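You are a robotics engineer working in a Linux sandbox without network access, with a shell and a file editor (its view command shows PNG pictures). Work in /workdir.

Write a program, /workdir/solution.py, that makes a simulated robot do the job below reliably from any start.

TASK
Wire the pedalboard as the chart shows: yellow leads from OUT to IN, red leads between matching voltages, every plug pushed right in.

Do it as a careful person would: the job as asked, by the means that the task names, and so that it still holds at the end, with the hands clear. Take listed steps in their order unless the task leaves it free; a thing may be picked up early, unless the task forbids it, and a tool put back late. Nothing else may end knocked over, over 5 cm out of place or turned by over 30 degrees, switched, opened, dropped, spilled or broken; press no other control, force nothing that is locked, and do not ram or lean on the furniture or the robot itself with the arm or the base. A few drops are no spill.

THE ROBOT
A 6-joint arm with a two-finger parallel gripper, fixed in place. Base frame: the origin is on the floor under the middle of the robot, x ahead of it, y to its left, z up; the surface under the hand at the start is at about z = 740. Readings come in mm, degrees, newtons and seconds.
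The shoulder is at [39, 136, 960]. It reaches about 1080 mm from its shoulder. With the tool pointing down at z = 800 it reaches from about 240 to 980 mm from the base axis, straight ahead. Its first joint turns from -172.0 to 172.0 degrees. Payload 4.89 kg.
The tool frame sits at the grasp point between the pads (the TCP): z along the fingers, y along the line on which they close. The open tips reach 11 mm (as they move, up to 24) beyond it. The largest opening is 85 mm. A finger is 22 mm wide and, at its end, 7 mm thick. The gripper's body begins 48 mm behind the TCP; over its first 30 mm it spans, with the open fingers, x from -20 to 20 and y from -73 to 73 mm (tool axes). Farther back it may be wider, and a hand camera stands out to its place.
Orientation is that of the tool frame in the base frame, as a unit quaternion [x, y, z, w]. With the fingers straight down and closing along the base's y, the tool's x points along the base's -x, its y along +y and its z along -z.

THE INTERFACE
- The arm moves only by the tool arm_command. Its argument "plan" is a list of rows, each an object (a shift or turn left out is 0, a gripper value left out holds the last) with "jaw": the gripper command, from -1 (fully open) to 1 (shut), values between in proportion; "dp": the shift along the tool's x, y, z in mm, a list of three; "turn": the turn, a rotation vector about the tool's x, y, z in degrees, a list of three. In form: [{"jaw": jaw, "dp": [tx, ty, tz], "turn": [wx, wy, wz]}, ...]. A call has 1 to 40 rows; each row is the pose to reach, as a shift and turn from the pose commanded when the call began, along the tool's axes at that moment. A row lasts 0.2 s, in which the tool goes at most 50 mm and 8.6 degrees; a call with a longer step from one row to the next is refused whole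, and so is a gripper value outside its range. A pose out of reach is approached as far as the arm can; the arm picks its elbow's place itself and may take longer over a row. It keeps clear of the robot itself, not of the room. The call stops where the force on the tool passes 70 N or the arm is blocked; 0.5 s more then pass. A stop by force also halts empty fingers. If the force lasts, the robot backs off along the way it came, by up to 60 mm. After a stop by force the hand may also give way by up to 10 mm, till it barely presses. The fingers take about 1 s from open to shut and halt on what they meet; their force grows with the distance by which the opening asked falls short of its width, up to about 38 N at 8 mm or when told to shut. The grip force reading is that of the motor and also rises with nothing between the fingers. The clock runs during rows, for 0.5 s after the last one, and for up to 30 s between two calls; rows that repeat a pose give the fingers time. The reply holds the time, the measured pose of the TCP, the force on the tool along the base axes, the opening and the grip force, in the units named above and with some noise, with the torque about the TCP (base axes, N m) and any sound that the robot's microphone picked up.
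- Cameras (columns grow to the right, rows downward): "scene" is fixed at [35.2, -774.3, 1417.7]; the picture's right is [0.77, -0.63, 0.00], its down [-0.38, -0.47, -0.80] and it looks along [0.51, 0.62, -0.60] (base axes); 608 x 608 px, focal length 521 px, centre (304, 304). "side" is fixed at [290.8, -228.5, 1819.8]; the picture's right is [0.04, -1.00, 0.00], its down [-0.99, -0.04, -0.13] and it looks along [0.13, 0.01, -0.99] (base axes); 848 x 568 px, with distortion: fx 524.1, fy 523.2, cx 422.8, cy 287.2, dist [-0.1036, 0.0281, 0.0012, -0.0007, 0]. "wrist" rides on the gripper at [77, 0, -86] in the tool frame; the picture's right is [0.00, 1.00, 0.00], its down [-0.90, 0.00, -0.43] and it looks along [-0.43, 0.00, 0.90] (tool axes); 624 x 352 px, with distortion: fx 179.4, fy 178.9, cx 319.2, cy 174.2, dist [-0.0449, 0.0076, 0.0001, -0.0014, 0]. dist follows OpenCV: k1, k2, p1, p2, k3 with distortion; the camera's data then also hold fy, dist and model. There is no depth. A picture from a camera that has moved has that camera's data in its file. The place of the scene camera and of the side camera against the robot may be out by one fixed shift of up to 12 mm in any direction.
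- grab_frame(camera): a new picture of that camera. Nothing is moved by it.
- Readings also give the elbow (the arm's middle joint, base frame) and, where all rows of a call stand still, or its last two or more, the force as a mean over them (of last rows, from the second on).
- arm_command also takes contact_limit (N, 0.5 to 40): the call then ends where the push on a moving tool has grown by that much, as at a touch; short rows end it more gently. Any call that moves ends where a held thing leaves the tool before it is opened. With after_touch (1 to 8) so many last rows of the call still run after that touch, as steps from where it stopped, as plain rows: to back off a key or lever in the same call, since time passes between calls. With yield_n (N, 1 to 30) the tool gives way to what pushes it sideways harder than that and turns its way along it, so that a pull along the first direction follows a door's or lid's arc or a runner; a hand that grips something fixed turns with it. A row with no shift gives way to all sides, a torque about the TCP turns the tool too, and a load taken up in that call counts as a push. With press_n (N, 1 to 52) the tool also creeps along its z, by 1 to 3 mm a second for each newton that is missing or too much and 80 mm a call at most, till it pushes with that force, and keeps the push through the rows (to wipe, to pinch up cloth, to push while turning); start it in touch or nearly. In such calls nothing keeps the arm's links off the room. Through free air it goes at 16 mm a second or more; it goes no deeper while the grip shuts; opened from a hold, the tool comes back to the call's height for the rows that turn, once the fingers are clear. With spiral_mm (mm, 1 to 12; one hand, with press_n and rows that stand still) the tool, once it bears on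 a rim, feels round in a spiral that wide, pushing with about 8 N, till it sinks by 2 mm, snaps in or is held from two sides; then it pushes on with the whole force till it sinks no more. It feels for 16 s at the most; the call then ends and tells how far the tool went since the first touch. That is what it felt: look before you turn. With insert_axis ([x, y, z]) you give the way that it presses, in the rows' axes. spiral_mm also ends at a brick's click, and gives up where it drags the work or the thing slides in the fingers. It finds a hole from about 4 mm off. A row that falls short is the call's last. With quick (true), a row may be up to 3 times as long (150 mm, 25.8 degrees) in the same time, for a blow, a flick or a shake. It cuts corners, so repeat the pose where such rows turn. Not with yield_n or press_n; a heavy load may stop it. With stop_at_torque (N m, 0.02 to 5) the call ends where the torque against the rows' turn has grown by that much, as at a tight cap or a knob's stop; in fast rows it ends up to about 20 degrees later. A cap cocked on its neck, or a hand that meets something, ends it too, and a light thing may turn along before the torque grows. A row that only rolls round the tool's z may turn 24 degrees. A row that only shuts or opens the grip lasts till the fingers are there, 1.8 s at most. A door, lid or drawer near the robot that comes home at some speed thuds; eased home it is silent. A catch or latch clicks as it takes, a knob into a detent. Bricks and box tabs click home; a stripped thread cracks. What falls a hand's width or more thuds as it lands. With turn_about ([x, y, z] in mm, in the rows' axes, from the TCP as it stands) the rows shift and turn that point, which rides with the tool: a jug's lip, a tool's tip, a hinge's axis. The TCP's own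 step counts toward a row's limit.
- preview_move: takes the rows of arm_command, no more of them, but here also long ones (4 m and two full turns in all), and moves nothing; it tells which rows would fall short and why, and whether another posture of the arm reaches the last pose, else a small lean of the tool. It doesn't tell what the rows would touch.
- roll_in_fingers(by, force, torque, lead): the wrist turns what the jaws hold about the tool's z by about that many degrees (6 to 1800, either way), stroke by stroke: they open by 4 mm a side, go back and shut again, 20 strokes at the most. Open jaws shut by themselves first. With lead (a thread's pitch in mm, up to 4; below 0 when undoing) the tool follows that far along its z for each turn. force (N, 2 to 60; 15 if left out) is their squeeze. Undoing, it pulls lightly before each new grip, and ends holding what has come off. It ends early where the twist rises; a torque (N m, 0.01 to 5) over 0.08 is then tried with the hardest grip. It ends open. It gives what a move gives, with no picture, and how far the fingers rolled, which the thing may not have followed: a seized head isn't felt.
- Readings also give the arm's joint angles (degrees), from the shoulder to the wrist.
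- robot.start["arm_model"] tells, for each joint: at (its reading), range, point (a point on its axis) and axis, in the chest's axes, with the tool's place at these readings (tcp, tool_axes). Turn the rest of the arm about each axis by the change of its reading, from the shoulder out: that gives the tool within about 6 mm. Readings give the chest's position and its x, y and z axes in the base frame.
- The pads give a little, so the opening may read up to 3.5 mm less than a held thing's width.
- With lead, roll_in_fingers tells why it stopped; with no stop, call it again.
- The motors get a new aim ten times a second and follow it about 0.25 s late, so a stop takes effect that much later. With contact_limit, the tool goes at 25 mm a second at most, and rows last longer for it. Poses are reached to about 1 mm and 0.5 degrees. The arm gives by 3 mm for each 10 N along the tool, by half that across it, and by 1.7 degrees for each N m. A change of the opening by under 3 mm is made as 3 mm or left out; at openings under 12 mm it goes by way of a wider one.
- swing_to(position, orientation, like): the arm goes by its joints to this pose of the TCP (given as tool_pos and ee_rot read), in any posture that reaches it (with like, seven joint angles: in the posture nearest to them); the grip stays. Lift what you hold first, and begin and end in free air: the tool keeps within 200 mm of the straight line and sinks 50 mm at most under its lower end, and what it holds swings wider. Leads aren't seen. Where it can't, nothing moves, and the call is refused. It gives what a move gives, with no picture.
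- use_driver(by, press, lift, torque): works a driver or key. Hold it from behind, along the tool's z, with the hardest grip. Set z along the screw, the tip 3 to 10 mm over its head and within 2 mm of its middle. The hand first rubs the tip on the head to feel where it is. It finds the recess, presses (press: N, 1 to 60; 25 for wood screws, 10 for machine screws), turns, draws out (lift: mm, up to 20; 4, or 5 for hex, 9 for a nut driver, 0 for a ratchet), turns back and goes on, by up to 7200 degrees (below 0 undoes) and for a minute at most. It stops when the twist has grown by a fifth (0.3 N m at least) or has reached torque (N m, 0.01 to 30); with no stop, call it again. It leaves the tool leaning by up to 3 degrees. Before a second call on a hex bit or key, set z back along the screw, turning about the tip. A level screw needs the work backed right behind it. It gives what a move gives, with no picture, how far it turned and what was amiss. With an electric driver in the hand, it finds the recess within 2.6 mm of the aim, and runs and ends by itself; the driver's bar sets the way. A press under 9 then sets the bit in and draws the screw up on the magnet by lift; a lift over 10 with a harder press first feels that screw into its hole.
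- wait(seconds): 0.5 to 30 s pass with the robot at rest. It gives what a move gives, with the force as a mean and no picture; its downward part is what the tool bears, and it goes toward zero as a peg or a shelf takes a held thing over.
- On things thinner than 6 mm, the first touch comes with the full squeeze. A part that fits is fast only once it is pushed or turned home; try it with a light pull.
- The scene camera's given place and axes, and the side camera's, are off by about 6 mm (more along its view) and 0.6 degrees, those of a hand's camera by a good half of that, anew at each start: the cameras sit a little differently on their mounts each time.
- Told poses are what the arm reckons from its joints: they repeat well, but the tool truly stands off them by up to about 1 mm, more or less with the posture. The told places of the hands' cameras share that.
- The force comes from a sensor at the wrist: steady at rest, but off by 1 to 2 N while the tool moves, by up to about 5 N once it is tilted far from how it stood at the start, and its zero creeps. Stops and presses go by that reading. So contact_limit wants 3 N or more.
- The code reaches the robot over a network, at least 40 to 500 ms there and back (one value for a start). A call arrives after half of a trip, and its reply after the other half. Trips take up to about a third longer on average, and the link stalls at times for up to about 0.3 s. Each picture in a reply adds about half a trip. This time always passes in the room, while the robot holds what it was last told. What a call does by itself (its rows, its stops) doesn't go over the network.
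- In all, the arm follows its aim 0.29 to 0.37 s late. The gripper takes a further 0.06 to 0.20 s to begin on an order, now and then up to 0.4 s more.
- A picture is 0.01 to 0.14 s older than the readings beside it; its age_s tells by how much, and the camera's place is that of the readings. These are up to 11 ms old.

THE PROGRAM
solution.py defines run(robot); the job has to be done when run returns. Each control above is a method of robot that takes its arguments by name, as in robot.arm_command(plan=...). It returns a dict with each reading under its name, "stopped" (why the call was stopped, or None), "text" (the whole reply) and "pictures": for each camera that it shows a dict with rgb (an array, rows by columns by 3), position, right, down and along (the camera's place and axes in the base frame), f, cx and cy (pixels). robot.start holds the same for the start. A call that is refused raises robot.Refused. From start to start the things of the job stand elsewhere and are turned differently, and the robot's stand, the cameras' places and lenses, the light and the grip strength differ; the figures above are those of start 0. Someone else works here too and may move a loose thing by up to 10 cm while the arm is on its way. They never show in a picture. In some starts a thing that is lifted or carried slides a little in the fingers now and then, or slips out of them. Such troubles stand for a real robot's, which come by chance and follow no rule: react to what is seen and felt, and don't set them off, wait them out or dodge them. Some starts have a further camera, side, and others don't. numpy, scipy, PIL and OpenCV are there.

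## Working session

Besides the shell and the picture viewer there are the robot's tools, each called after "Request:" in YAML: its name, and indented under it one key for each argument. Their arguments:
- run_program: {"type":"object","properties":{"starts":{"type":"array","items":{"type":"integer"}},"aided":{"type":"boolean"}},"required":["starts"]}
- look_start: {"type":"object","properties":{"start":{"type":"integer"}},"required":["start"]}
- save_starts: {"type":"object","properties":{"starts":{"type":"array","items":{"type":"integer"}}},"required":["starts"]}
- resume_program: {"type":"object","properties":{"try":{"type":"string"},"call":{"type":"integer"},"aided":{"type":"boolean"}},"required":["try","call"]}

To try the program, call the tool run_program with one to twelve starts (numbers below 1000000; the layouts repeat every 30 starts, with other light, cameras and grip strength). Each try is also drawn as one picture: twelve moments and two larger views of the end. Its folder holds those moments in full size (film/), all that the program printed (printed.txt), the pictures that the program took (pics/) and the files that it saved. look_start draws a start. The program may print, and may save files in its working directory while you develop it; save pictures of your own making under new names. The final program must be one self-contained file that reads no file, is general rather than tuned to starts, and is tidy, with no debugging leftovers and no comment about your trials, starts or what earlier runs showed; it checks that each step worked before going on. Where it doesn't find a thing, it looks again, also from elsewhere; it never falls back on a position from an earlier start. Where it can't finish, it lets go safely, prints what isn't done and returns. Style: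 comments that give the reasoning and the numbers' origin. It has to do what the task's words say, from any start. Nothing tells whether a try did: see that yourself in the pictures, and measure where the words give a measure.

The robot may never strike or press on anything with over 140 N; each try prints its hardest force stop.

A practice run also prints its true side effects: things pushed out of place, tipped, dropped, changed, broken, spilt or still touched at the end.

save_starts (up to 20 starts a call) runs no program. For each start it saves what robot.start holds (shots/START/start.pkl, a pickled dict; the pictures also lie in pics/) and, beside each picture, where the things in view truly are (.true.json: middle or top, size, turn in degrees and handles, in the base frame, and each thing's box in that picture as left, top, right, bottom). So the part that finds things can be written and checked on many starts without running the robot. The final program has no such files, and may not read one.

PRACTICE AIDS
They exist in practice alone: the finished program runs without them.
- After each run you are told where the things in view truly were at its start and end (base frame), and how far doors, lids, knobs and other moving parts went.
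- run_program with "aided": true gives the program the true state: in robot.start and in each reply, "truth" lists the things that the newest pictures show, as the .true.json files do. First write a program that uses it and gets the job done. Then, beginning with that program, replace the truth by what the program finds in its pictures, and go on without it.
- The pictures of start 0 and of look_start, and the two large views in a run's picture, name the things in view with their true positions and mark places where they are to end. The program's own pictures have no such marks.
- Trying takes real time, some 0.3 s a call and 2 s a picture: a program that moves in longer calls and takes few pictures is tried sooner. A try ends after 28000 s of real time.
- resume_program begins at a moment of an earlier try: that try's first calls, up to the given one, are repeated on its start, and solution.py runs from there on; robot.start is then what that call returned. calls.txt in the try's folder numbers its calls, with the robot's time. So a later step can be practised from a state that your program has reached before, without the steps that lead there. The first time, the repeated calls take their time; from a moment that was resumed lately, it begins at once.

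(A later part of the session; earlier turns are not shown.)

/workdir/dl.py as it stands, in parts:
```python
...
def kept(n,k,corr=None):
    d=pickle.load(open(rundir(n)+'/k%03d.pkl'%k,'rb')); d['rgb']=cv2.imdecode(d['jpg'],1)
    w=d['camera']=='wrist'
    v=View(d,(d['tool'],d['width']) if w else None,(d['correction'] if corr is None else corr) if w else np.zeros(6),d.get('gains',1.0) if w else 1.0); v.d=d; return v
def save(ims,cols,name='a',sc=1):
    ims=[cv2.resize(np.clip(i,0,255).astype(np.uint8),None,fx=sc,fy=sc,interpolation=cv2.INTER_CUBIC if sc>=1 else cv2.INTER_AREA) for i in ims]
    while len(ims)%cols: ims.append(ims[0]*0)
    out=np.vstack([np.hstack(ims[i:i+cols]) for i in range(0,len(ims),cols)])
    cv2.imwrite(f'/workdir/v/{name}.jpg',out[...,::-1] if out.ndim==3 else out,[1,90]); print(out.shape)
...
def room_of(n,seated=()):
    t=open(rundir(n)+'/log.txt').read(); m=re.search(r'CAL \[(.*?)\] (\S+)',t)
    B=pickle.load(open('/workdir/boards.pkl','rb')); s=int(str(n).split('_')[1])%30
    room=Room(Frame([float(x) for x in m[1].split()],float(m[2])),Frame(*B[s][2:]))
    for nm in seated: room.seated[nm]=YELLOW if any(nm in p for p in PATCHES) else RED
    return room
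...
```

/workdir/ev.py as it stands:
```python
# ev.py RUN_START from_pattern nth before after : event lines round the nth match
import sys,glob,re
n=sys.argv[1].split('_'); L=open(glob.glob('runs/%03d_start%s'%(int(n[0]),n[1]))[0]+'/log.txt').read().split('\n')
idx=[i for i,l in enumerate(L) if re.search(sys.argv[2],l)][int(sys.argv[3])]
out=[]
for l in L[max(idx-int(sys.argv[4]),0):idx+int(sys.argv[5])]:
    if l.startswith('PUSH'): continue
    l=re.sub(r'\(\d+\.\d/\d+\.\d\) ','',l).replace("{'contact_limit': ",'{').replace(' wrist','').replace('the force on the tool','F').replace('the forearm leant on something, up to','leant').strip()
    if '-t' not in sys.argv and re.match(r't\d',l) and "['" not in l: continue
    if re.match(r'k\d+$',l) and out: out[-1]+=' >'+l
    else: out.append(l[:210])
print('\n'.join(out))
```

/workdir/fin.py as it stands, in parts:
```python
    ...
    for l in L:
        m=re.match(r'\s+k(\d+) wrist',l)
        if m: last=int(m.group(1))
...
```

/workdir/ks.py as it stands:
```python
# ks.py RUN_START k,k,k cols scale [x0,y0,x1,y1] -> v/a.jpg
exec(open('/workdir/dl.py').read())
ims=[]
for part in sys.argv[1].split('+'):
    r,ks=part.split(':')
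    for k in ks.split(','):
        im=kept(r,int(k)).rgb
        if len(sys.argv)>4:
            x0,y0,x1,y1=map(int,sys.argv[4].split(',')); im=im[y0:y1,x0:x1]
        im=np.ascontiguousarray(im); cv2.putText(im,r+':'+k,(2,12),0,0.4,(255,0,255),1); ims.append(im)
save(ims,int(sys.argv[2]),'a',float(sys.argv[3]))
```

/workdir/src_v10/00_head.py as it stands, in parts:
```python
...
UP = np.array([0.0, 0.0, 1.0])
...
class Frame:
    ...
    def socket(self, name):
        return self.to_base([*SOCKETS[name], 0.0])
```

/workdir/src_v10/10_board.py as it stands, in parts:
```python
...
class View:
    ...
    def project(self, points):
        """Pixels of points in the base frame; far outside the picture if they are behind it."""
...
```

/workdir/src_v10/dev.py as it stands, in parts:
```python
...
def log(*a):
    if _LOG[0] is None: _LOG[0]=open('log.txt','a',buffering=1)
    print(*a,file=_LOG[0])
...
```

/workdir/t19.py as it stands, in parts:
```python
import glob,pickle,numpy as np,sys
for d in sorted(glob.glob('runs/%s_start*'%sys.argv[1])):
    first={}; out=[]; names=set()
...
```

Request:
run_program:
  starts: [1230,1231,1232,1234,1235,1237,1238,1241,1244,1246,1251,1256]

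```text
start 1230: the program ran to its end; ended at 874 s after 468 calls; force stops 0; side effects: none; picture: runs/038_start1230/film.png
truly, at the start (base frame, mm): yellow patch lead middle [476.0, -523.0, 744.0]; yellow patch plug middle [455.0, -442.0, 747.0], turned 20.0 degrees; yellow patch plug middle [497.0, -442.0, 747.0], turned 163.0 degrees; yellow patch lead middle [595.0, -546.0, 744.0]; yellow patch plug middle [546.0, -479.0, 747.0], turned 41.0 degrees; yellow patch plug middle [585.0, -463.0, 747.0], turned -176.0 degrees; yellow patch lead middle [654.0, -468.0, 744.0]; yellow patch plug middle [663.0, -386.0, 747.0], turned -1.0 degrees; yellow patch plug middle [702.0, -401.0, 747.0], turned 142.0 degrees; red power lead middle [350.0, 242.0, 742.0]; red power plug middle [368.0, 147.0, 746.0], turned -160.0 degrees; red power plug middle [406.0, 164.0, 746.0], turned -159.0 degrees; red power lead middle [429.0, 192.0, 742.0]; red power plug middle [431.0, 95.0, 746.0], turned 20.0 degrees; red power plug middle [471.0, 107.0, 746.0], turned -169.0 degrees; red power lead middle [601.0, 236.0, 742.0]
truly, at the end (base frame, mm): yellow patch lead middle [520.0, -62.0, 888.0]; yellow patch plug middle [520.0, -84.0, 811.0], turned 13.0 degrees; yellow patch plug middle [521.0, -39.0, 812.0], turned 7.0 degrees; yellow patch lead middle [523.0, -275.0, 891.0]; yellow patch plug middle [519.0, -295.0, 811.0], turned -7.0 degrees; yellow patch plug middle [519.0, -250.0, 811.0], turned -10.0 degrees; yellow patch lead middle [524.0, -166.0, 892.0]; yellow patch plug middle [520.0, -190.0, 812.0], turned 11.0 degrees; yellow patch plug middle [520.0, -144.0, 811.0], turned 7.0 degrees; red power lead middle [547.0, -245.0,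 851.0]; red power plug middle [518.0, -326.0, 819.0], turned 173.0 degrees; red power plug middle [596.0, -258.0, 819.0], turned -102.0 degrees; red power lead middle [577.0, -96.0, 871.0]; red power plug middle [597.0, -198.0, 819.0], turned -134.0 degrees; red power plug middle [521.0, -10.0, 819.0], turned -168.0 degrees; red power lead middle [576.0, -74.0, 846.0]
All seven leads are plugged in.

start 1231: the program ran to its end; ended at 1197 s after 661 calls; force stops 0; side effects: none; picture: runs/038_start1231/film.png
truly, at the start (base frame, mm): yellow patch lead middle [424.0, -424.0, 744.0]; yellow patch plug middle [420.0, -341.0, 747.0], turned 8.0 degrees; yellow patch plug middle [461.0, -350.0, 747.0], turned 151.0 degrees; yellow patch lead middle [632.0, -456.0, 744.0]; yellow patch plug middle [599.0, -380.0, 747.0], turned 29.0 degrees; yellow patch plug middle [640.0, -373.0, 747.0], turned 172.0 degrees; yellow patch lead middle [695.0, -456.0, 744.0]; yellow patch plug middle [704.0, -374.0, 747.0], turned -1.0 degrees; yellow patch plug middle [743.0, -388.0, 747.0], turned 142.0 degrees; red power lead middle [442.0, 366.0, 742.0]; red power plug middle [443.0, 269.0, 746.0], turned 25.0 degrees; red power plug middle [484.0, 279.0, 746.0], turned 180.0 degrees; red power lead middle [559.0, 331.0, 742.0]; red power plug middle [526.0, 240.0, 746.0], turned 4.0 degrees; red power plug middle [567.0, 235.0, 746.0], turned 159.0 degrees; red power lead middle [620.0, 335.0, 742.0]
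truly, at the end (base frame, mm): yellow patch lead middle [648.0, -150.0, 891.0]; yellow patch plug middle [649.0, -173.0, 811.0], turned 22.0 degrees; yellow patch plug middle [640.0, -129.0, 811.0], turned 18.0 degrees; yellow patch lead middle [601.0, 55.0, 882.0]; yellow patch plug middle [608.0, 34.0, 811.0], turned 23.0 degrees; yellow patch plug middle [600.0, 78.0, 811.0], turned 18.0 degrees; yellow patch lead middle [629.0, -48.0, 891.0]; yellow patch plug middle [629.0, -70.0, 811.0], turned 8.0 degrees; yellow patch plug middle [620.0, -25.0, 811.0], turned 7.0 degrees; red power lead middle [668.0, -117.0, 856.0]; red power plug middle [655.0, -203.0, 819.0], turned -172.0 degrees; red power plug middle [717.0, -121.0, 819.0], turned -90.0 degrees; red power lead middle [665.0, 33.0, 876.0]; red power plug middle [706.0, -62.0, 819.0], turned -112.0 degrees; red power plug middle [594.0, 107.0, 819.0], turned -171.0 degrees; red power lead middle [670.0, 49.0, 839.0]
DRIVE IN no free yellow lead was found
DRIVE IN no free yellow lead was found
DRIVE IN no free yellow lead was found
DRIVE IN no free yellow lead was found
All seven leads are plugged in.

start 1232: the program ran to its end; ended at 1162 s after 508 calls; force stops 0; side effects: none; picture: runs/038_start1232/film.png
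truly, at the start (base frame, mm): yellow patch lead middle [574.0, -564.0, 744.0]; yellow patch plug middle [578.0, -481.0, 747.0], turned 2.0 degrees; yellow patch plug middle [618.0, -494.0, 747.0], turned 145.0 degrees; yellow patch lead middle [693.0, -537.0, 744.0]; yellow patch plug middle [663.0, -459.0, 747.0], turned 27.0 degrees; yellow patch plug middle [705.0, -454.0, 747.0], turned 170.0 degrees; yellow patch lead middle [811.0, -560.0, 744.0]; yellow patch plug middle [761.0, -494.0, 747.0], turned 42.0 degrees; yellow patch plug middle [800.0, -478.0, 747.0], turned -175.0 degrees; red power lead middle [562.0, 164.0, 742.0]; red power plug middle [529.0, 73.0, 746.0], turned 5.0 degrees; red power plug middle [571.0, 68.0, 746.0], turned 159.0 degrees; red power lead middle [676.0, 233.0, 744.0]; red power plug middle [622.0, 154.0, 746.0], turned 152.0 degrees; red power plug middle [656.0, 138.0, 746.0], turned 158.0 degrees; red power lead middle [721.0, 205.0, 742.0]
truly, at the end (base frame, mm): yellow patch lead middle [745.0, -51.0, 891.0]; yellow patch plug middle [742.0, -73.0, 811.0], turned -4.0 degrees; yellow patch plug middle [740.0, -28.0, 811.0], turned -7.0 degrees; yellow patch lead middle [745.0, -149.0, 885.0]; yellow patch plug middle [746.0, -179.0, 811.0], turned 11.0 degrees; yellow patch plug middle [744.0, -133.0, 812.0], turned 9.0 degrees; yellow patch lead middle [748.0, -257.0, 885.0]; yellow patch plug middle [750.0, -284.0, 811.0], turned 8.0 degrees; yellow patch plug middle [748.0, -239.0, 811.0], turned 8.0 degrees; red power lead middle [780.0, -236.0, 878.0]; red power plug middle [751.0, -315.0, 820.0], turned -178.0 degrees; red power plug middle [826.0, -243.0, 819.0], turned -91.0 degrees; red power lead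 middle [794.0, -64.0, 839.0]; red power plug middle [742.0, -103.0, 822.0], turned 136.0 degrees; red power plug middle [821.0, -123.0, 819.0], turned -89.0 degrees; red power lead middle [770.0, -110.0, 841.0]
All seven leads are plugged in.

start 1234: the program ran to its end; ended at 1077 s after 461 calls; force stops 0; side effects: none; picture: runs/038_start1234/film.png
truly, at the start (base frame, mm): yellow patch lead middle [378.0, -508.0, 744.0]; yellow patch plug middle [371.0, -425.0, 747.0], turned 10.0 degrees; yellow patch plug middle [412.0, -433.0, 747.0], turned 153.0 degrees; yellow patch lead middle [542.0, -527.0, 744.0]; yellow patch plug middle [538.0, -444.0, 747.0], turned 8.0 degrees; yellow patch plug middle [579.0, -453.0, 747.0], turned 151.0 degrees; yellow patch lead middle [633.0, -534.0, 744.0]; yellow patch plug middle [619.0, -452.0, 747.0], turned 15.0 degrees; yellow patch plug middle [661.0, -456.0, 747.0], turned 158.0 degrees; red power lead middle [433.0, 174.0, 742.0]; red power plug middle [378.0, 95.0, 746.0], turned -10.0 degrees; red power plug middle [417.0, 79.0, 746.0], turned 139.0 degrees; red power lead middle [496.0, 236.0, 742.0]; red power plug middle [483.0, 140.0, 746.0], turned 12.0 degrees; red power plug middle [524.0, 144.0, 746.0], turned 171.0 degrees; red power lead middle [569.0, 266.0, 742.0]
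truly, at the end (base frame, mm): yellow patch lead middle [592.0, -165.0, 891.0]; yellow patch plug middle [588.0, -187.0, 811.0], turned -6.0 degrees; yellow patch plug middle [587.0, -140.0, 811.0], turned -7.0 degrees; yellow patch lead middle [590.0, -56.0, 891.0]; yellow patch plug middle [587.0, -80.0, 811.0], turned 14.0 degrees; yellow patch plug middle [586.0, -36.0, 811.0], turned 9.0 degrees; yellow patch lead middle [589.0, -267.0, 888.0]; yellow patch plug middle [590.0, -292.0, 811.0], turned 15.0 degrees; yellow patch plug middle [589.0, -246.0, 811.0], turned 9.0 degrees; red power lead middle [617.0, -239.0, 852.0]; red power plug middle [589.0, -322.0, 820.0], turned 172.0 degrees; red power plug middle [666.0, -252.0, 820.0], turned -104.0 degrees; red power lead middle [640.0, -93.0, 876.0]; red power plug middle [665.0, -192.0, 820.0], turned -125.0 degrees; red power plug middle [585.0, -6.0, 819.0], turned -180.0 degrees; red power lead middle [649.0, -74.0, 867.0]
All seven leads are plugged in.

start 1235: the program ran to its end; ended at 1049 s after 506 calls; force stops 0; side effects: none; picture: runs/038_start1235/film.png
truly, at the start (base frame, mm): yellow patch lead middle [620.0, -406.0, 744.0]; yellow patch plug middle [576.0, -335.0, 747.0], turned 37.0 degrees; yellow patch plug middle [616.0, -323.0, 747.0], turned -180.0 degrees; yellow patch lead middle [674.0, -384.0, 744.0]; yellow patch plug middle [665.0, -302.0, 747.0], turned 11.0 degrees; yellow patch plug middle [707.0, -308.0, 747.0], turned 154.0 degrees; yellow patch lead middle [803.0, -422.0, 744.0]; yellow patch plug middle [766.0, -347.0, 747.0], turned 31.0 degrees; yellow patch plug middle [808.0, -339.0, 747.0], turned 174.0 degrees; red power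 lead middle [584.0, 359.0, 742.0]; red power plug middle [551.0, 268.0, 746.0], turned 5.0 degrees; red power plug middle [593.0, 263.0, 746.0], turned 159.0 degrees; red power lead middle [650.0, 381.0, 742.0]; red power plug middle [635.0, 286.0, 746.0], turned 15.0 degrees; red power plug middle [677.0, 288.0, 746.0], turned 170.0 degrees; red power lead middle [878.0, 286.0, 744.0]
truly, at the end (base frame, mm): yellow patch lead middle [681.0, 97.0, 891.0]; yellow patch plug middle [675.0, 74.0, 811.0], turned -1.0 degrees; yellow patch plug middle [681.0, 119.0, 811.0], turned -3.0 degrees; yellow patch lead middle [668.0, -7.0, 891.0]; yellow patch plug middle [661.0, -31.0, 811.0], turned 2.0 degrees; yellow patch plug middle [667.0, 15.0, 811.0], turned 0.0 degrees; yellow patch lead middle [655.0, -106.0, 890.0]; yellow patch plug middle [646.0, -135.0, 811.0], turned -2.0 degrees; yellow patch plug middle [652.0, -90.0, 811.0], turned -3.0 degrees; red power lead middle [678.0, 51.0, 849.0]; red power plug middle [736.0, -48.0, 819.0], turned -117.0 degrees; red power plug middle [685.0, 149.0, 820.0], turned -25.0 degrees; red power lead middle [742.0, 69.0, 853.0]; red power plug middle [671.0, 45.0, 819.0], turned 142.0 degrees; red power plug middle [744.0, 11.0, 819.0], turned -102.0 degrees; red power lead middle [671.0, -163.0, 834.0]
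9V there was no room to take the plug
All seven leads are plugged in.

start 1237: the program ran to its end; ended at 1275 s after 500 calls; force stops 0; side effects: none; picture: runs/038_start1237/film.png
truly, at the start (base frame, mm): yellow patch lead middle [484.0, -527.0, 747.0]; yellow patch plug middle [524.0, -461.0, 750.0], turned -59.0 degrees; yellow patch plug middle [549.0, -489.0, 747.0], turned -63.0 degrees; yellow patch lead middle [630.0, -535.0, 744.0]; yellow patch plug middle [628.0, -453.0, 747.0], turned -7.0 degrees; yellow patch plug middle [665.0, -459.0, 747.0], turned 158.0 degrees; yellow patch lead middle [751.0, -537.0, 744.0]; yellow patch plug middle [723.0, -459.0, 747.0], turned 25.0 degrees; yellow patch plug middle [765.0, -455.0, 747.0], turned 168.0 degrees; red power lead middle [485.0, 212.0, 742.0]; red power plug middle [486.0, 115.0, 746.0], turned 25.0 degrees; red power plug middle [526.0, 125.0, 746.0], turned 179.0 degrees; red power lead middle [598.0, 248.0, 742.0]; red power plug middle [565.0, 157.0, 746.0], turned 5.0 degrees; red power plug middle [606.0, 152.0, 746.0], turned 159.0 degrees; red power lead middle [663.0, 197.0, 742.0]
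truly, at the end (base frame, mm): yellow patch lead middle [611.0, -162.0, 891.0]; yellow patch plug middle [615.0, -141.0, 811.0], turned 177.0 degrees; yellow patch plug middle [615.0, -187.0, 811.0], turned -180.0 degrees; yellow patch lead middle [612.0, -58.0, 889.0]; yellow patch plug middle [614.0, -81.0, 811.0], turned 12.0 degrees; yellow patch plug middle [613.0, -36.0, 811.0], turned 7.0 degrees; yellow patch lead middle [621.0, -268.0, 891.0]; yellow patch plug middle [617.0, -292.0, 811.0], turned 7.0 degrees; yellow patch plug middle [616.0, -247.0, 811.0], turned 6.0 degrees; red power lead middle [643.0, -240.0, 858.0]; red power plug middle [617.0, -322.0, 819.0], turned 178.0 degrees; red power plug middle [693.0, -253.0, 820.0], turned -91.0 degrees; red power lead middle [667.0, -92.0, 879.0]; red power plug middle [693.0, -193.0, 819.0], turned -119.0 degrees; red power plug middle [613.0, -6.0, 819.0], turned -177.0 degrees; red power lead middle [675.0, -77.0, 837.0]
TREMOLO IN the lead's other plug is not in sight
All seven leads are plugged in.

start 1238: the program ran to its end; ended at 1021 s after 497 calls; force stops 0; side effects: none; picture: runs/038_start1238/film.png
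truly, at the start (base frame, mm): yellow patch lead middle [570.0, -363.0, 744.0]; yellow patch plug middle [533.0, -288.0, 747.0], turned 32.0 degrees; yellow patch plug middle [575.0, -280.0, 747.0], turned 175.0 degrees; yellow patch lead middle [723.0, -365.0, 744.0]; yellow patch plug middle [700.0, -286.0, 747.0], turned 22.0 degrees; yellow patch plug middle [742.0, -284.0, 747.0], turned 165.0 degrees; yellow patch lead middle [798.0, -370.0, 744.0]; yellow patch plug middle [777.0, -290.0, 747.0], turned 21.0 degrees; yellow patch plug middle [819.0, -290.0, 747.0], turned 163.0 degrees; red power lead middle [570.0, 365.0, 742.0]; red power plug middle [519.0, 283.0, 746.0], turned -7.0 degrees; red power plug middle [559.0, 269.0, 746.0], turned 147.0 degrees; red power lead middle [637.0, 365.0, 742.0]; red power plug middle [616.0, 270.0, 746.0], turned 12.0 degrees; red power plug middle [658.0, 271.0, 746.0], turned 166.0 degrees; red power lead middle [761.0, 400.0, 742.0]
truly, at the end (base frame, mm): yellow patch lead middle [697.0, 3.0, 891.0]; yellow patch plug middle [696.0, -22.0, 811.0], turned 16.0 degrees; yellow patch plug middle [691.0, 24.0, 811.0], turned 11.0 degrees; yellow patch lead middle [705.0, -106.0, 886.0]; yellow patch plug middle [705.0, -127.0, 811.0], turned 17.0 degrees; yellow patch plug middle [701.0, -82.0, 811.0], turned 12.0 degrees; yellow patch lead middle [669.0, 90.0, 867.0]; yellow patch plug middle [686.0, 84.0, 811.0], turned 16.0 degrees; yellow patch plug middle [681.0, 128.0, 811.0], turned 11.0 degrees; red power lead middle [744.0, 78.0, 867.0]; red power plug middle [773.0, -22.0, 819.0], turned -129.0 degrees; red power plug middle [679.0, 158.0, 819.0], turned -170.0 degrees; red power lead middle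 [751.0, 91.0, 833.0]; red power plug middle [689.0, 54.0, 820.0], turned 156.0 degrees; red power plug middle [767.0, 38.0, 819.0], turned -94.0 degrees; red power lead middle [704.0, 40.0, 858.0]
All seven leads are plugged in.

start 1241: the program ran to its end; ended at 1052 s after 520 calls; force stops 0; side effects: none; picture: runs/038_start1241/film.png
truly, at the start (base frame, mm): yellow patch lead middle [565.0, -482.0, 744.0]; yellow patch plug middle [581.0, -401.0, 747.0], turned -6.0 degrees; yellow patch plug middle [619.0, -419.0, 747.0], turned 138.0 degrees; yellow patch lead middle [756.0, -472.0, 744.0]; yellow patch plug middle [725.0, -395.0, 747.0], turned 28.0 degrees; yellow patch plug middle [766.0, -389.0, 747.0], turned 171.0 degrees; yellow patch lead middle [824.0, -499.0, 744.0]; yellow patch plug middle [815.0, -417.0, 747.0], turned 12.0 degrees; yellow patch plug middle [857.0, -423.0, 747.0], turned 155.0 degrees; red power lead middle [575.0, 308.0, 742.0]; red power plug middle [570.0, 212.0, 746.0], turned 21.0 degrees; red power plug middle [612.0, 218.0, 746.0], turned 176.0 degrees; red power lead middle [733.0, 274.0, 742.0]; red power plug middle [671.0, 206.0, 746.0], turned 145.0 degrees; red power plug middle [704.0, 178.0, 746.0], turned 120.0 degrees; red power lead middle [755.0, 271.0, 745.0]
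truly, at the end (base frame, mm): yellow patch lead middle [700.0, 9.0, 889.0]; yellow patch plug middle [697.0, -14.0, 811.0], turned 2.0 degrees; yellow patch plug middle [692.0, 31.0, 811.0], turned 4.0 degrees; yellow patch lead middle [708.0, -95.0, 891.0]; yellow patch plug middle [709.0, -119.0, 811.0], turned 18.0 degrees; yellow patch plug middle [704.0, -73.0, 811.0], turned 14.0 degrees; yellow patch lead middle [723.0, -203.0, 891.0]; yellow patch plug middle [720.0, -224.0, 811.0], turned 0.0 degrees; yellow patch plug middle [715.0, -179.0, 811.0], turned -4.0 degrees; red power lead middle [751.0, -20.0, 877.0]; red power plug middle [786.0, -118.0, 819.0], turned -125.0 degrees; red power plug middle [689.0, 60.0, 819.0], turned -166.0 degrees; red power lead middle [739.0, -20.0, 900.0]; red power plug middle [700.0, -44.0, 820.0], turned 133.0 degrees; red power plug middle [779.0, -58.0, 820.0], turned -96.0 degrees; red power lead middle [725.0, -52.0, 876.0]
All seven leads are plugged in.

start 1244: the program ran to its end; ended at 1040 s after 511 calls; force stops 0; side effects: none; picture: runs/038_start1244/film.png
truly, at the start (base frame, mm): yellow patch lead middle [624.0, -540.0, 744.0]; yellow patch plug middle [601.0, -460.0, 747.0], turned 22.0 degrees; yellow patch plug middle [643.0, -459.0, 747.0], turned 165.0 degrees; yellow patch lead middle [713.0, -524.0, 744.0]; yellow patch plug middle [704.0, -442.0, 747.0], turned 12.0 degrees; yellow patch plug middle [745.0, -448.0, 747.0], turned 155.0 degrees; yellow patch lead middle [802.0, -522.0, 744.0]; yellow patch plug middle [825.0, -442.0, 747.0], turned -11.0 degrees; yellow patch plug middle [861.0, -464.0, 747.0], turned 132.0 degrees; red power lead middle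 [637.0, 216.0, 742.0]; red power plug middle [589.0, 133.0, 746.0], turned -3.0 degrees; red power plug middle [628.0, 120.0, 746.0], turned 152.0 degrees; red power lead middle [713.0, 269.0, 744.0]; red power plug middle [679.0, 181.0, 747.0], turned -178.0 degrees; red power plug middle [696.0, 180.0, 746.0], turned 175.0 degrees; red power lead middle [745.0, 249.0, 745.0]
truly, at the end (base frame, mm): yellow patch lead middle [783.0, -48.0, 890.0]; yellow patch plug middle [776.0, -69.0, 811.0], turned 2.0 degrees; yellow patch plug middle [781.0, -25.0, 811.0], turned 0.0 degrees; yellow patch lead middle [762.0, -144.0, 873.0]; yellow patch plug middle [763.0, -174.0, 811.0], turned 4.0 degrees; yellow patch plug middle [768.0, -129.0, 811.0], turned 0.0 degrees; yellow patch lead middle [778.0, -250.0, 876.0]; yellow patch plug middle [750.0, -279.0, 811.0], turned -1.0 degrees; yellow patch plug middle [755.0, -234.0, 811.0], turned -2.0 degrees; red power lead middle [833.0, -86.0, 862.0]; red power plug middle [838.0, -191.0, 820.0], turned -120.0 degrees; red power plug middle [785.0, 5.0, 819.0], turned 180.0 degrees; red power lead middle [823.0, -319.0, 843.0]; red power plug middle [747.0, -309.0, 820.0], turned 63.0 degrees; red power plug middle [831.0, -251.0, 819.0], turned -93.0 degrees; red power lead middle [794.0, -113.0, 847.0]
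9V there was no room to take the plug
All seven leads are plugged in.

start 1246: the program ran to its end; ended at 1087 s after 525 calls; force stops 0; side effects: none; picture: runs/038_start1246/film.png
truly, at the start (base frame, mm): yellow patch lead middle [604.0, -448.0, 744.0]; yellow patch plug middle [553.0, -383.0, 747.0], turned 43.0 degrees; yellow patch plug middle [592.0, -366.0, 747.0], turned -174.0 degrees; yellow patch lead middle [711.0, -460.0, 744.0]; yellow patch plug middle [679.0, -383.0, 747.0], turned 29.0 degrees; yellow patch plug middle [720.0, -377.0, 747.0], turned 172.0 degrees; yellow patch lead middle [833.0, -449.0, 744.0]; yellow patch plug middle [776.0, -389.0, 747.0], turned 49.0 degrees; yellow patch plug middle [813.0, -368.0, 747.0], turned -168.0 degrees; red power lead middle [649.0, 385.0, 742.0]; red power plug middle [646.0, 288.0, 746.0], turned 17.0 degrees; red power plug middle [688.0, 297.0, 746.0], turned 175.0 degrees; red power lead middle [657.0, 301.0, 743.0]; red power plug middle [635.0, 210.0, 746.0], turned 1.0 degrees; red power plug middle [676.0, 205.0, 746.0], turned 168.0 degrees; red power lead middle [803.0, 220.0, 742.0]
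truly, at the end (base frame, mm): yellow patch lead middle [681.0, 48.0, 891.0]; yellow patch plug middle [672.0, 23.0, 811.0], turned 5.0 degrees; yellow patch plug middle [675.0, 67.0, 812.0], turned 2.0 degrees; yellow patch lead middle [670.0, -60.0, 891.0]; yellow patch plug middle [665.0, -83.0, 811.0], turned 4.0 degrees; yellow patch plug middle [668.0, -37.0, 811.0], turned 2.0 degrees; yellow patch lead middle [670.0, -145.0, 878.0]; yellow patch plug middle [657.0, -188.0, 811.0], turned 5.0 degrees; yellow patch plug middle [660.0, -143.0, 811.0], turned 2.0 degrees; red power lead middle [687.0, -217.0, 835.0]; red power plug middle [656.0, -218.0, 819.0], turned 171.0 degrees; red power plug middle [737.0, -155.0, 819.0], turned 97.0 degrees; red power lead middle [721.0, 7.0, 870.0]; red power plug middle [741.0, -95.0, 819.0], turned -132.0 degrees; red power plug middle [677.0, 97.0, 819.0], turned -174.0 degrees; red power lead middle [736.0, 19.0, 836.0]
All seven leads are plugged in.

start 1251: the program ran to its end; ended at 1042 s after 465 calls; force stops 0; side effects: none; picture: runs/038_start1251/film.png
truly, at the start (base frame, mm): yellow patch lead middle [538.0, -431.0, 744.0]; yellow patch plug middle [482.0, -369.0, 747.0], turned 47.0 degrees; yellow patch plug middle [520.0, -350.0, 747.0], turned -170.0 degrees; yellow patch lead middle [632.0, -438.0, 744.0]; yellow patch plug middle [581.0, -373.0, 747.0], turned 43.0 degrees; yellow patch plug middle [620.0, -356.0, 747.0], turned -174.0 degrees; yellow patch lead middle [721.0, -440.0, 744.0]; yellow patch plug middle [703.0, -359.0, 747.0], turned 18.0 degrees; yellow patch plug middle [745.0, -360.0, 747.0], turned 161.0 degrees; red power lead middle [444.0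, 370.0, 742.0]; red power plug middle [442.0, 274.0, 746.0], turned 23.0 degrees; red power plug middle [483.0, 282.0, 746.0], turned 178.0 degrees; red power lead middle [540.0, 352.0, 742.0]; red power plug middle [520.0, 258.0, 746.0], turned 13.0 degrees; red power plug middle [562.0, 258.0, 746.0], turned 167.0 degrees; red power lead middle [615.0, 364.0, 742.0]
truly, at the end (base frame, mm): yellow patch lead middle [585.0, -51.0, 891.0]; yellow patch plug middle [577.0, -73.0, 811.0], turned -14.0 degrees; yellow patch plug middle [584.0, -27.0, 811.0], turned -17.0 degrees; yellow patch lead middle [599.0, 55.0, 891.0]; yellow patch plug middle [593.0, 32.0, 811.0], turned 2.0 degrees; yellow patch plug middle [600.0, 76.0, 811.0], turned -2.0 degrees; yellow patch lead middle [569.0, -155.0, 892.0]; yellow patch plug middle [561.0, -176.0, 811.0], turned -6.0 degrees; yellow patch plug middle [568.0, -132.0, 812.0], turned -7.0 degrees; red power lead middle [603.0, -203.0, 816.0]; red power plug middle [557.0, -207.0, 820.0], turned 171.0 degrees; red power plug middle [643.0, -151.0, 820.0], turned 91.0 degrees; red power lead middle [595.0, 8.0, 849.0]; red power plug middle [652.0, -92.0, 820.0], turned -106.0 degrees; red power plug middle [605.0, 106.0, 819.0], turned -27.0 degrees; red power lead middle [649.0, 28.0, 833.0]
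All seven leads are plugged in.

start 1256: the program ran to its end; ended at 1379 s after 577 calls; force stops 0; side effects: none; picture: runs/038_start1256/film.png
truly, at the start (base frame, mm): yellow patch lead middle [696.0, -433.0, 744.0]; yellow patch plug middle [646.0, -368.0, 747.0], turned 43.0 degrees; yellow patch plug middle [684.0, -351.0, 747.0], turned -174.0 degrees; yellow patch lead middle [753.0, -420.0, 744.0]; yellow patch plug middle [732.0, -340.0, 747.0], turned 21.0 degrees; yellow patch plug middle [774.0, -340.0, 747.0], turned 163.0 degrees; yellow patch lead middle [820.0, -424.0, 744.0]; yellow patch plug middle [806.0, -343.0, 747.0], turned 15.0 degrees; yellow patch plug middle [848.0, -346.0, 747.0], turned 158.0 degrees; red power lead middle [581.0, 314.0, 742.0]; red power plug middle [574.0, 217.0, 746.0], turned 20.0 degrees; red power plug middle [615.0, 223.0, 746.0], turned 175.0 degrees; red power lead middle [729.0, 319.0, 742.0]; red power plug middle [682.0, 236.0, 746.0], turned 120.0 degrees; red power plug middle [720.0, 222.0, 746.0], turned -3.0 degrees; red power lead middle [817.0, 362.0, 742.0]
truly, at the end (base frame, mm): yellow patch lead middle [717.0, -56.0, 891.0]; yellow patch plug middle [722.0, -79.0, 811.0], turned 18.0 degrees; yellow patch plug middle [715.0, -33.0, 811.0], turned 14.0 degrees; yellow patch lead middle [708.0, 50.0, 891.0]; yellow patch plug middle [707.0, 27.0, 811.0], turned 19.0 degrees; yellow patch plug middle [701.0, 71.0, 811.0], turned 16.0 degrees; yellow patch lead middle [737.0, -158.0, 891.0]; yellow patch plug middle [736.0, -182.0, 811.0], turned 17.0 degrees; yellow patch plug middle [730.0, -138.0, 811.0], turned 14.0 degrees; red power lead middle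 [761.0, 21.0, 868.0]; red power plug middle [799.0, -75.0, 819.0], turned -117.0 degrees; red power plug middle [697.0, 100.0, 819.0], turned -164.0 degrees; red power lead middle [736.0, -33.0, 865.0]; red power plug middle [791.0, -16.0, 819.0], turned -89.0 degrees; red power plug middle [711.0, -3.0, 820.0], turned 148.0 degrees; red power lead middle [794.0, -42.0, 866.0]
18V there was no room to take the plug
18V there was no room to take the plug
18V there was no room to take the plug
18V there was no room to take the plug
18V there was no room to take the plug
18V there was no room to take the plug
Not done: the lead between 9V and FUZZ DC.
```

```bash
cd /workdir; cat > st.sh <<'E'
for d in runs/$1_*; do echo "${d#runs/} snaps $(grep -c 'heard.*snap' $d/log.txt) setb $(grep -c '^SETBACK' $d/log.txt) partner $(grep -c '^PARTNER' $d/log.txt) miss $(grep -c '^MISS' $d/log.txt) probes $(grep -c '^PROBE' $d/log.txt) press $(grep -c '^PRESS' $d/log.txt) put $(grep -c '^PUT' $d/log.txt) leant $(grep -o 'leant on something, up to [0-9]*' $d/log.txt | awk '{print $NF}' | sort -n | tail -1)"; done
E
bash st.sh 038; grep -E '^(SETBACK|LAY|SCAN red|SLIDE|PUT|TURNED|BOARD red|GRASP|LOST)' runs/038_start1256/log.txt | sed -n '4,$p' | sed "s/ -59.5//g; s/ el0//g; s/'//g" | cut -c1-190
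```

```text
038_start1230 snaps 14 setb 0 partner 21 miss 1 probes 11 press 6 put 0 leant 
038_start1231 snaps 14 setb 4 partner 21 miss 1 probes 12 press 9 put 0 leant 
038_start1232 snaps 14 setb 0 partner 16 miss 0 probes 12 press 6 put 1 leant 
038_start1234 snaps 14 setb 0 partner 15 miss 0 probes 11 press 7 put 0 leant 
038_start1235 snaps 14 setb 1 partner 17 miss 0 probes 11 press 4 put 2 leant 
038_start1237 snaps 14 setb 1 partner 18 miss 1 probes 11 press 5 put 2 leant 
038_start1238 snaps 14 setb 0 partner 21 miss 1 probes 11 press 5 put 1 leant 6
038_start1241 snaps 14 setb 0 partner 24 miss 1 probes 11 press 6 put 2 leant 
038_start1244 snaps 14 setb 1 partner 13 miss 0 probes 11 press 6 put 1 leant 11
038_start1246 snaps 14 setb 0 partner 15 miss 0 probes 11 press 10 put 1 leant 
038_start1251 snaps 14 setb 0 partner 13 miss 0 probes 12 press 7 put 0 leant 
038_start1256 snaps 14 setb 6 partner 16 miss 0 probes 11 press 6 put 1 leant 
GRASP 21.6 [188. -36.   0.] 36.0 True 
GRASP 8.8 [85. 35.  0.] 55.0 True 
GRASP 21.6 [188. -36.   0.] 36.0 True 
SCAN red -340 -40 [(-290 -105 az271 q1.01), (-291 -64 az271 q1.01), (-275 39 az250 q0.97), (-295 4 az242 q0.96)]
SCAN red -340 130 [(-274 40 az250 q1.04), (-324 111 az256 q1.00), (-300 137 az258 q0.98), (-212 216 az228 q0.95), (-184 247 az228 q0.95), (-294 7 az242 q0.75)]
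GRASP 9.2 [265.  48.  -0.] 42.0 True 
LAY (-150 309 az15 q1.00)
SCAN red -150 309 [(-155 289 az1 q0.99), (-183 247 az228 q0.98)]
SETBACK (18V, DRIVE DC) there was no room to take the plug
SCAN red -155 289 [(-211 217 az227 q1.00), (-155 289 az359 q1.00), (-183 247 az228 q0.98)]
SETBACK (18V, DRIVE DC) there was no room to take the plug
SCAN red -155 289 [(-183 247 az227 q0.99), (-155 289 az1 q0.99), (-211 217 az228 q0.99)]
SETBACK (18V, DRIVE DC) there was no room to take the plug
SCAN red -155 289 [(-155 289 az360 q1.01), (-183 247 az227 q0.99), (-211 217 az227 q0.98)]
SETBACK (18V, DRIVE DC) there was no room to take the plug
SCAN red -155 289 [(-155 289 az0 q1.00), (-211 216 az227 q0.99), (-183 247 az227 q0.99)]
SETBACK (18V, DRIVE DC) there was no room to take the plug
SCAN red -174 278 [(-174 278 az2 q1.00), (-228 204 az229 q0.99), (-201 235 az229 q0.98)]
SETBACK (18V, DRIVE DC) there was no room to take the plug
SCAN red -197 231 [(-156 289 az0 q1.01), (-184 246 az227 q1.00), (-212 215 az228 q0.99), (-275 39 az251 q0.98)]
SCAN red -340 -40 [(-275 38 az250 q0.99), (-291 -65 az271 q0.99), (-290 -107 az271 q0.99), (-295 3 az241 q0.98)]
SCAN red -340 130 [(-156 290 az360 q1.03), (-212 215 az229 q1.01), (-184 246 az229 q1.01), (-274 39 az250 q0.98)]
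GRASP 10.1 [250.  54.  -0.] 36.0 True 
LAY (-262 140 az75 q1.00)
SCAN red -262 140 [(-156 290 az360 q1.05), (-184 246 az228 q1.02), (-212 216 az228 q1.01), (-289 136 az79 q0.99)]
GRASP 5.7 [87. 28.  0.] 54.0 True 
SCAN red -184 251 [(-211 216 az228 q1.01), (-154 279 az3 q1.00), (-183 246 az228 q0.99)]
SCAN red -340 -40 [(-291 -65 az271 q0.99)]
SCAN red -340 130 [(-155 280 az3 q1.03), (-184 246 az230 q1.00), (-212 215 az229 q0.99), (-298 -64 az32 q0.52)]
GRASP 10.1 [279.  54.  -0.] 36.0 True 
LAY (-380 93 az67 q1.00)
SCAN red -380 93 [(-357 126 az69 q0.97), (-212 216 az228 q0.94), (-184 246 az228 q0.91)]
GRASP 15.8 [77. 48.  0.] 42.0 True 
SCAN red -198 231 [(-154 279 az3 q1.02), (-183 247 az228 q1.01), (-212 216 az228 q0.98)]
SCAN red -340 -40 []
SCAN red -340 130 [(-213 211 az222 q0.68)]
GRASP 4.7 [56. 18.  0.] 108.0 False 
PUT (-320 135 -58.2 az300 el-0 q1.00)
SCAN red -320 135 [(-357 57 az273 q1.01), (-323 137 az281 q1.00)]
SCAN red -320 135 [(-357 57 az273 q1.01), (-323 137 az281 q1.00)]
SCAN red -340 -40 [(-357 56 az274 q1.00), (-323 137 az281 q0.99)]
SCAN red -340 130 [(-357 57 az273 q1.01), (-323 137 az281 q0.99)]
GRASP 10.1 [289.  54.  -0.] 36.0 True 
LAY (322 14 az255 q1.00)
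SCAN red 322 14 [(342 38 az267 q1.01), (213 31 az312 q0.55)]
GRASP 0.1 [273.  32.  -0.] 58.0 True 
SCAN red -155 288 [(-154 278 az5 q0.99)]
GRASP 0.3 [12. 32.  0.] 58.0 True 
GRASP 20.4 [188. -36.   0.] 36.0 True 
```

```bash
cd /workdir && python3 ev.py 38_1256 '^GRASP 0.1' 0 0 400 | cut -c1-130 | grep -v -E '^(HOLD|PROBE|FIT)' | head -90
```

```text
GRASP 0.1 [273.  32.  -0.] 58.0 True >k124
STANDING FUZZ DC 0 -2.875 -2.4 0.66
PRESS 7.6 0.0
t1103 3r  p [742.8, -212.2, 860.0] F [2.2, -0.5, 26.0] w 7.6 e12.3/0.76 ['heard: snap']
FELT 1.9 >k127
STANDING FUZZ DC 0 -1.625 -0.6 0.72 >k128
STANDING TREMOLO OUT 0 -1.625 -0.3 0.66
STANDING ECHO IN 0 -1.125 2.4 0.85
STANDING TREMOLO IN 0 -1.375 2.7 0.52
STANDING TREMOLO DC 0 -0.875 0.3 0.84
STANDING ECHO DC 0 -0.625 0.7 0.92
INSPECT TREMOLO OUT 1.625 1
INSPECT ECHO IN 1.125 0 >k129
STANDING TREMOLO OUT 0 -0.875 0.4 0.61
STANDING DRIVE OUT 0 -1.125 -0.1 0.71
STANDING TREMOLO IN 0 -0.625 3.1 0.74
STANDING DRIVE IN 0 -1.125 0.7 0.76
STANDING TREMOLO DC 0 -0.875 0.1 0.78
INSPECT DRIVE OUT 1.125 1
INSPECT TREMOLO IN 1.375 0 >k130
STANDING DRIVE OUT 0 -0.875 0.5 0.67
STANDING TREMOLO IN 0 -0.625 2.3 0.86
STANDING FUZZ OUT 0 0.375 0.1 0.8
STANDING DRIVE IN 0 -1.375 0.7 0.79
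STANDING TREMOLO DC 0 -1.125 0.1 0.94
STANDING FUZZ DC 0 -3.375 1.2 0.41
INSPECT FUZZ OUT -0.375 1
INSPECT DRIVE IN 1.125 0 >k131
STANDING TREMOLO OUT 0 -2.875 0.6 0.48
STANDING 15V 0 -2.125 1.2 0.39 >k132
STANDING 9V 0 -0.375 -0.6 0.67
INSPECT 18V None 2
INSPECT 15V 2.125 0
INSPECT TREMOLO DC 0.875 0
INSPECT ECHO DC 0.625 0 >k133
STANDING 15V 0 -0.875 0.8 0.59 >k134
STANDING 18V 0 -2.125 0.1 0.55
STANDING 9V 0 -1.875 -0.3 0.54
INSPECT 12V None 2
INSPECT 9V 0.375 0
INSPECT FUZZ DC 3.375 0 >k135
SCAN red -155 288 ['(-154 278 -59.5 az5 el0 q0.99)'] >k136
GRASP 0.3 [12. 32.  0.] 58.0 True >k138
t1258 3r  p [707.5, -119.6, 830.2] F [-0.3, 1.4, 10.1] w 12.0 e4.7/0.65 ['heard: snap'] >k139
STANDING DRIVE DC 0 0.375 -0.5 0.79 >k140
STANDING TREMOLO OUT 0 0.375 -1.5 0.52
STANDING ECHO IN 0 -1.125 1.6 0.85
STANDING TREMOLO IN 0 -0.875 0.8 0.7
STANDING TREMOLO DC 0 -1.125 -0.1 0.79
STANDING ECHO DC 0 -0.625 0.7 0.94
INSPECT TREMOLO OUT -0.375 1
INSPECT ECHO IN 1.125 0 >k141
STANDING TREMOLO OUT 0 -2.125 -0.4 0.54
STANDING DRIVE OUT 0 -2.875 -0.2 0.38
STANDING TREMOLO IN 0 -2.125 0.1 0.53
STANDING FUZZ OUT 0 -2.375 -0.6 0.59
STANDING DRIVE IN 0 -4.125 0.7 0.38
STANDING TREMOLO DC 0 -2.625 1.1 0.56
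STANDING DRIVE DC 0 -1.625 0.4 0.64
INSPECT DRIVE OUT 2.875 1
INSPECT TREMOLO IN 0.875 0
INSPECT FUZZ OUT 2.375 0
INSPECT DRIVE IN 4.125 0 >k142
STANDING 15V 0 -0.875 -0.5 0.39 >k143
STANDING TREMOLO OUT 0 -1.875 -0.4 0.63
STANDING 18V 0 -2.625 -0.4 0.57
STANDING ECHO DC 0 -2.625 -0.2 0.59
INSPECT 18V 2.625 2
INSPECT 15V 0.875 0
INSPECT TREMOLO DC 1.125 0
INSPECT ECHO DC 0.625 0 >k144
STANDING 15V 0 -1.375 0.4 0.58 >k145
STANDING 18V 0 -0.875 0.0 0.62
STANDING 9V 0 -2.375 -0.5 0.52
INSPECT 12V None 2
INSPECT 9V 2.375 0 >k146
STANDING FUZZ OUT 0 -3.375 -0.5 0.48
STANDING DRIVE IN 0 -2.625 0.3 0.48
STANDING FUZZ DC 0 -6.875 -0.2 0.33 >k147
STANDING FUZZ OUT 0 -2.125 1.0 0.37
INSPECT FUZZ DC 6.875 2 >k148
STANDING FUZZ DC 0 -3.375 -0.1 0.55
GRASP 20.4 [188. -36.   0.] 36.0 True
INSPECT DRIVE DC 1.625 0
RESYNC [0.1 0.6 0.2] >k149
```

```bash
cd /workdir && sed -n '/k148 wrist/,$p' runs/038_start1256/log.txt | sed -E 's/\([0-9.]+\/[0-9.]+\) //' | cut -c1-200; grep CAL runs/038_start1256/log.txt; python3 ks.py 38_1256:127,130,146,147,148,149 3 2 170,40,470,300
```

```text
   k148 wrist
STANDING FUZZ DC 0 -3.375 -0.1 0.55 
GRASP 20.4 [188. -36.   0.] 36.0 True 
   t1367 2r  p [716.7, -214.9, 848.8] F [-0.8, 1.9, -0.2] w 24.4 e0.2/0.09 
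   t1369 4r {'contact_limit': 8.0} p [724.5, -216.0, 841.0] F [-0.7, 0.0, -0.9] w 23.9 e0.0/0.00 ["stopped in row 4: the force on the tool changed by as much as was asked; the commanded pose now lies 
   t1370 2r  p [724.5, -216.7, 841.1] F [-1.2, -0.7, -0.8] w 26.9 e0.7/0.00 
   t1373 3r {'contact_limit': 7.0} p [710.1, -217.2, 891.4] F [-0.2, 1.1, -0.5] w 27.1 e0.8/0.00 
INSPECT DRIVE DC 1.625 0
   t1375 3r  p [710.1, -217.3, 891.4] F [-0.2, 1.2, -0.5] w 27.1 e0.7/0.00 
RESYNC [0.1 0.6 0.2]
   t1378 7r  p [598.6, -71.5, 1066.5] F [-1.7, 0.6, -0.6] w 27.1 e1.3/0.28 
   k149 wrist
CAL [718.7 -55.2 806. ] 7.9 [-2.7 -0.4 -3.6  0.2 -0.  -0.2] 50 0.1
(1040, 1800, 3)
```

View /workdir/v/a.jpg

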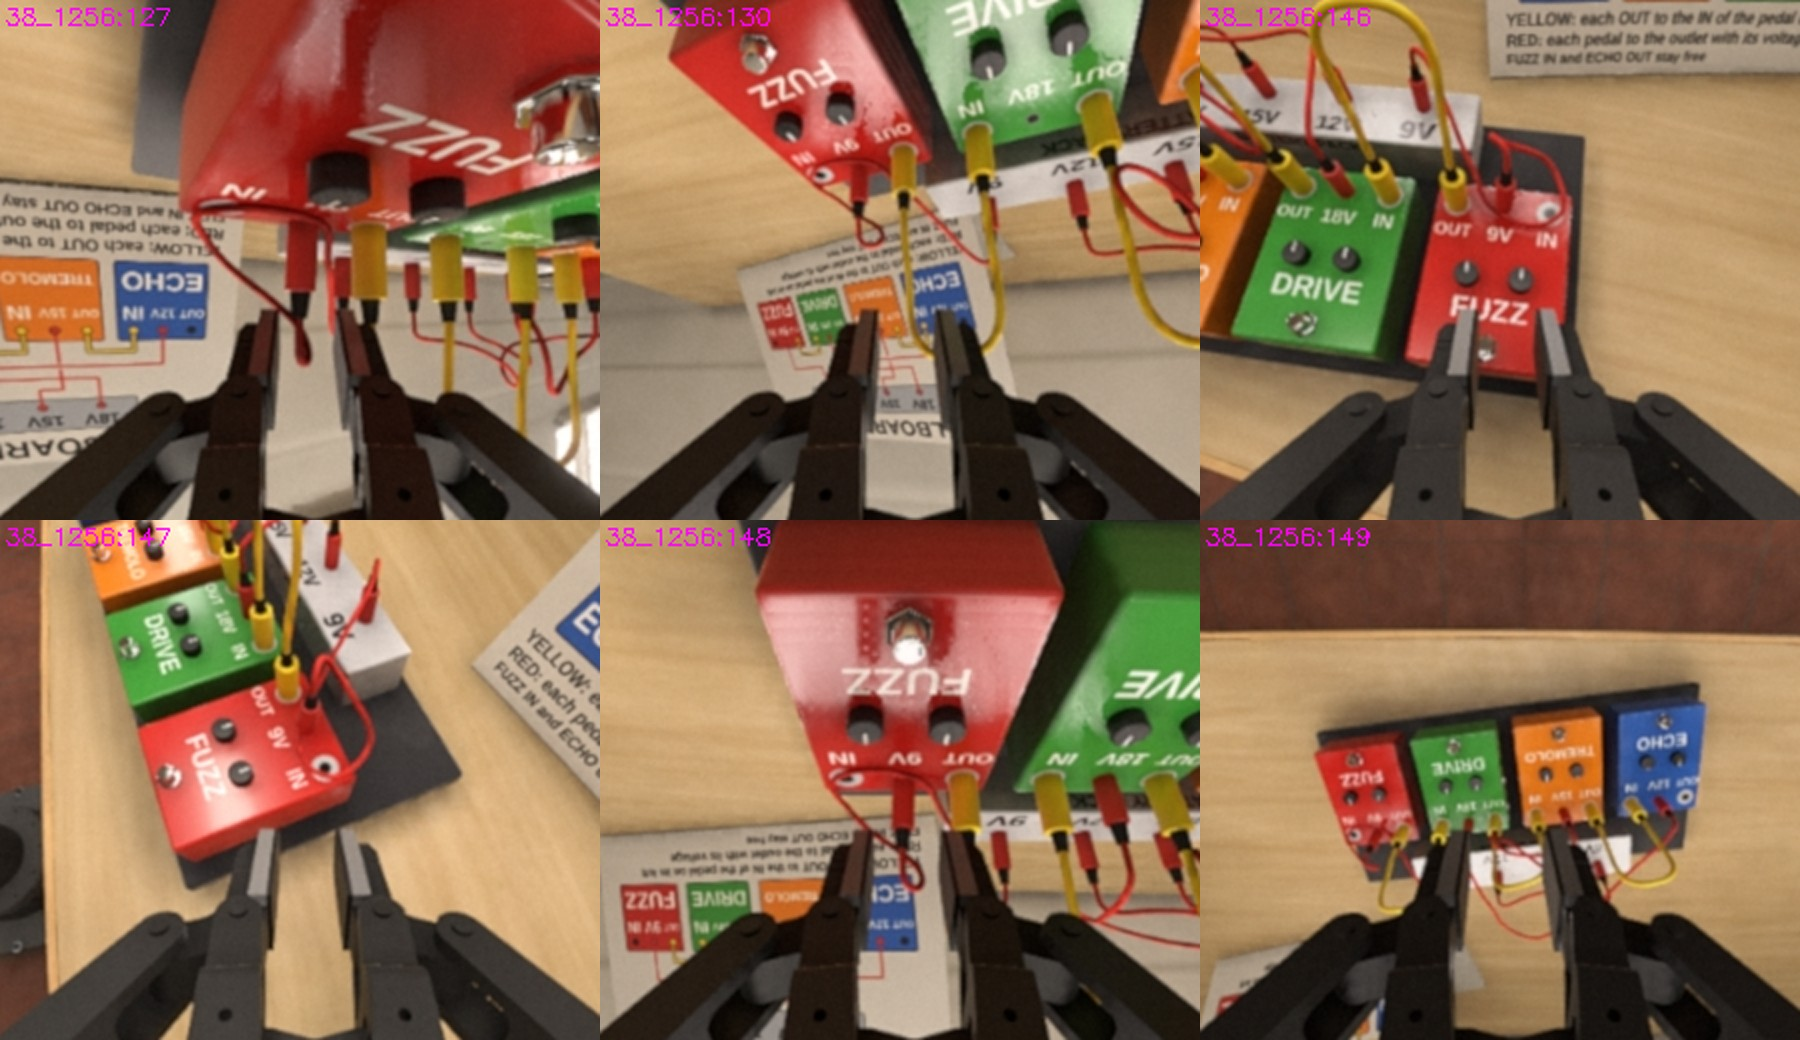

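```bash
cd /workdir && cat > t45.py <<'E'
exec(open('dl.py').read())
name=sys.argv[1]; ims=[]
for d in sorted(sum([glob.glob('runs/%s_start*'%r) for r in sys.argv[2].split(',')],[])):
    r='%d_%s'%(int(d[5:8]),d.split('start')[1]); k=None; first=None; last=None; ang=None; a=None; lay=None
    for l in open(d+'/log.txt'):
        m=re.match(r'\s+k(\d+) wrist',l)
        if m: k=int(m.group(1))
        if l.startswith('GRASP'): ang=re.search(r'\[\s*(\S+?)\.? .*\] (\S+)',l).groups()
        if l.startswith('INSPECT') and first: break
        if l.startswith('STANDING '+name):
            o=float(l.split()[len(name.split())+2])
            if first is None: first=(k,o); a=ang; last=o; kl=k
            elif k-kl<=4 and d: last=o if k-kl<=1 and last<-2.2 else last; kl=k if k-kl<=1 else kl
    if first is None: continue
    v=kept(r,first[0]); room=room_of(r); c=v.project(room.board.socket(name)+12*UP).astype(int)
    im=np.pad(v.rgb,((60,60),(60,60),(0,0)))[c[1]+25:c[1]+125,c[0]:c[0]+120]
    im=cv2.resize(im,None,fx=2,fy=2,interpolation=cv2.INTER_CUBIC)[::-1,::-1].copy()
    cv2.putText(im,'%s %s/%s'%(r[3:],a[0],a[1][:2]),(2,14),0,0.5,(0,0,255),2); cv2.putText(im,'%.1f>%.1f'%(first[1],last),(2,195),0,0.5,(0,255,255),2); ims.append(im)
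save(ims,7)
E
python3 t45.py 'FUZZ DC' 033,035,038
```

```text
(1000, 1680, 3)
```

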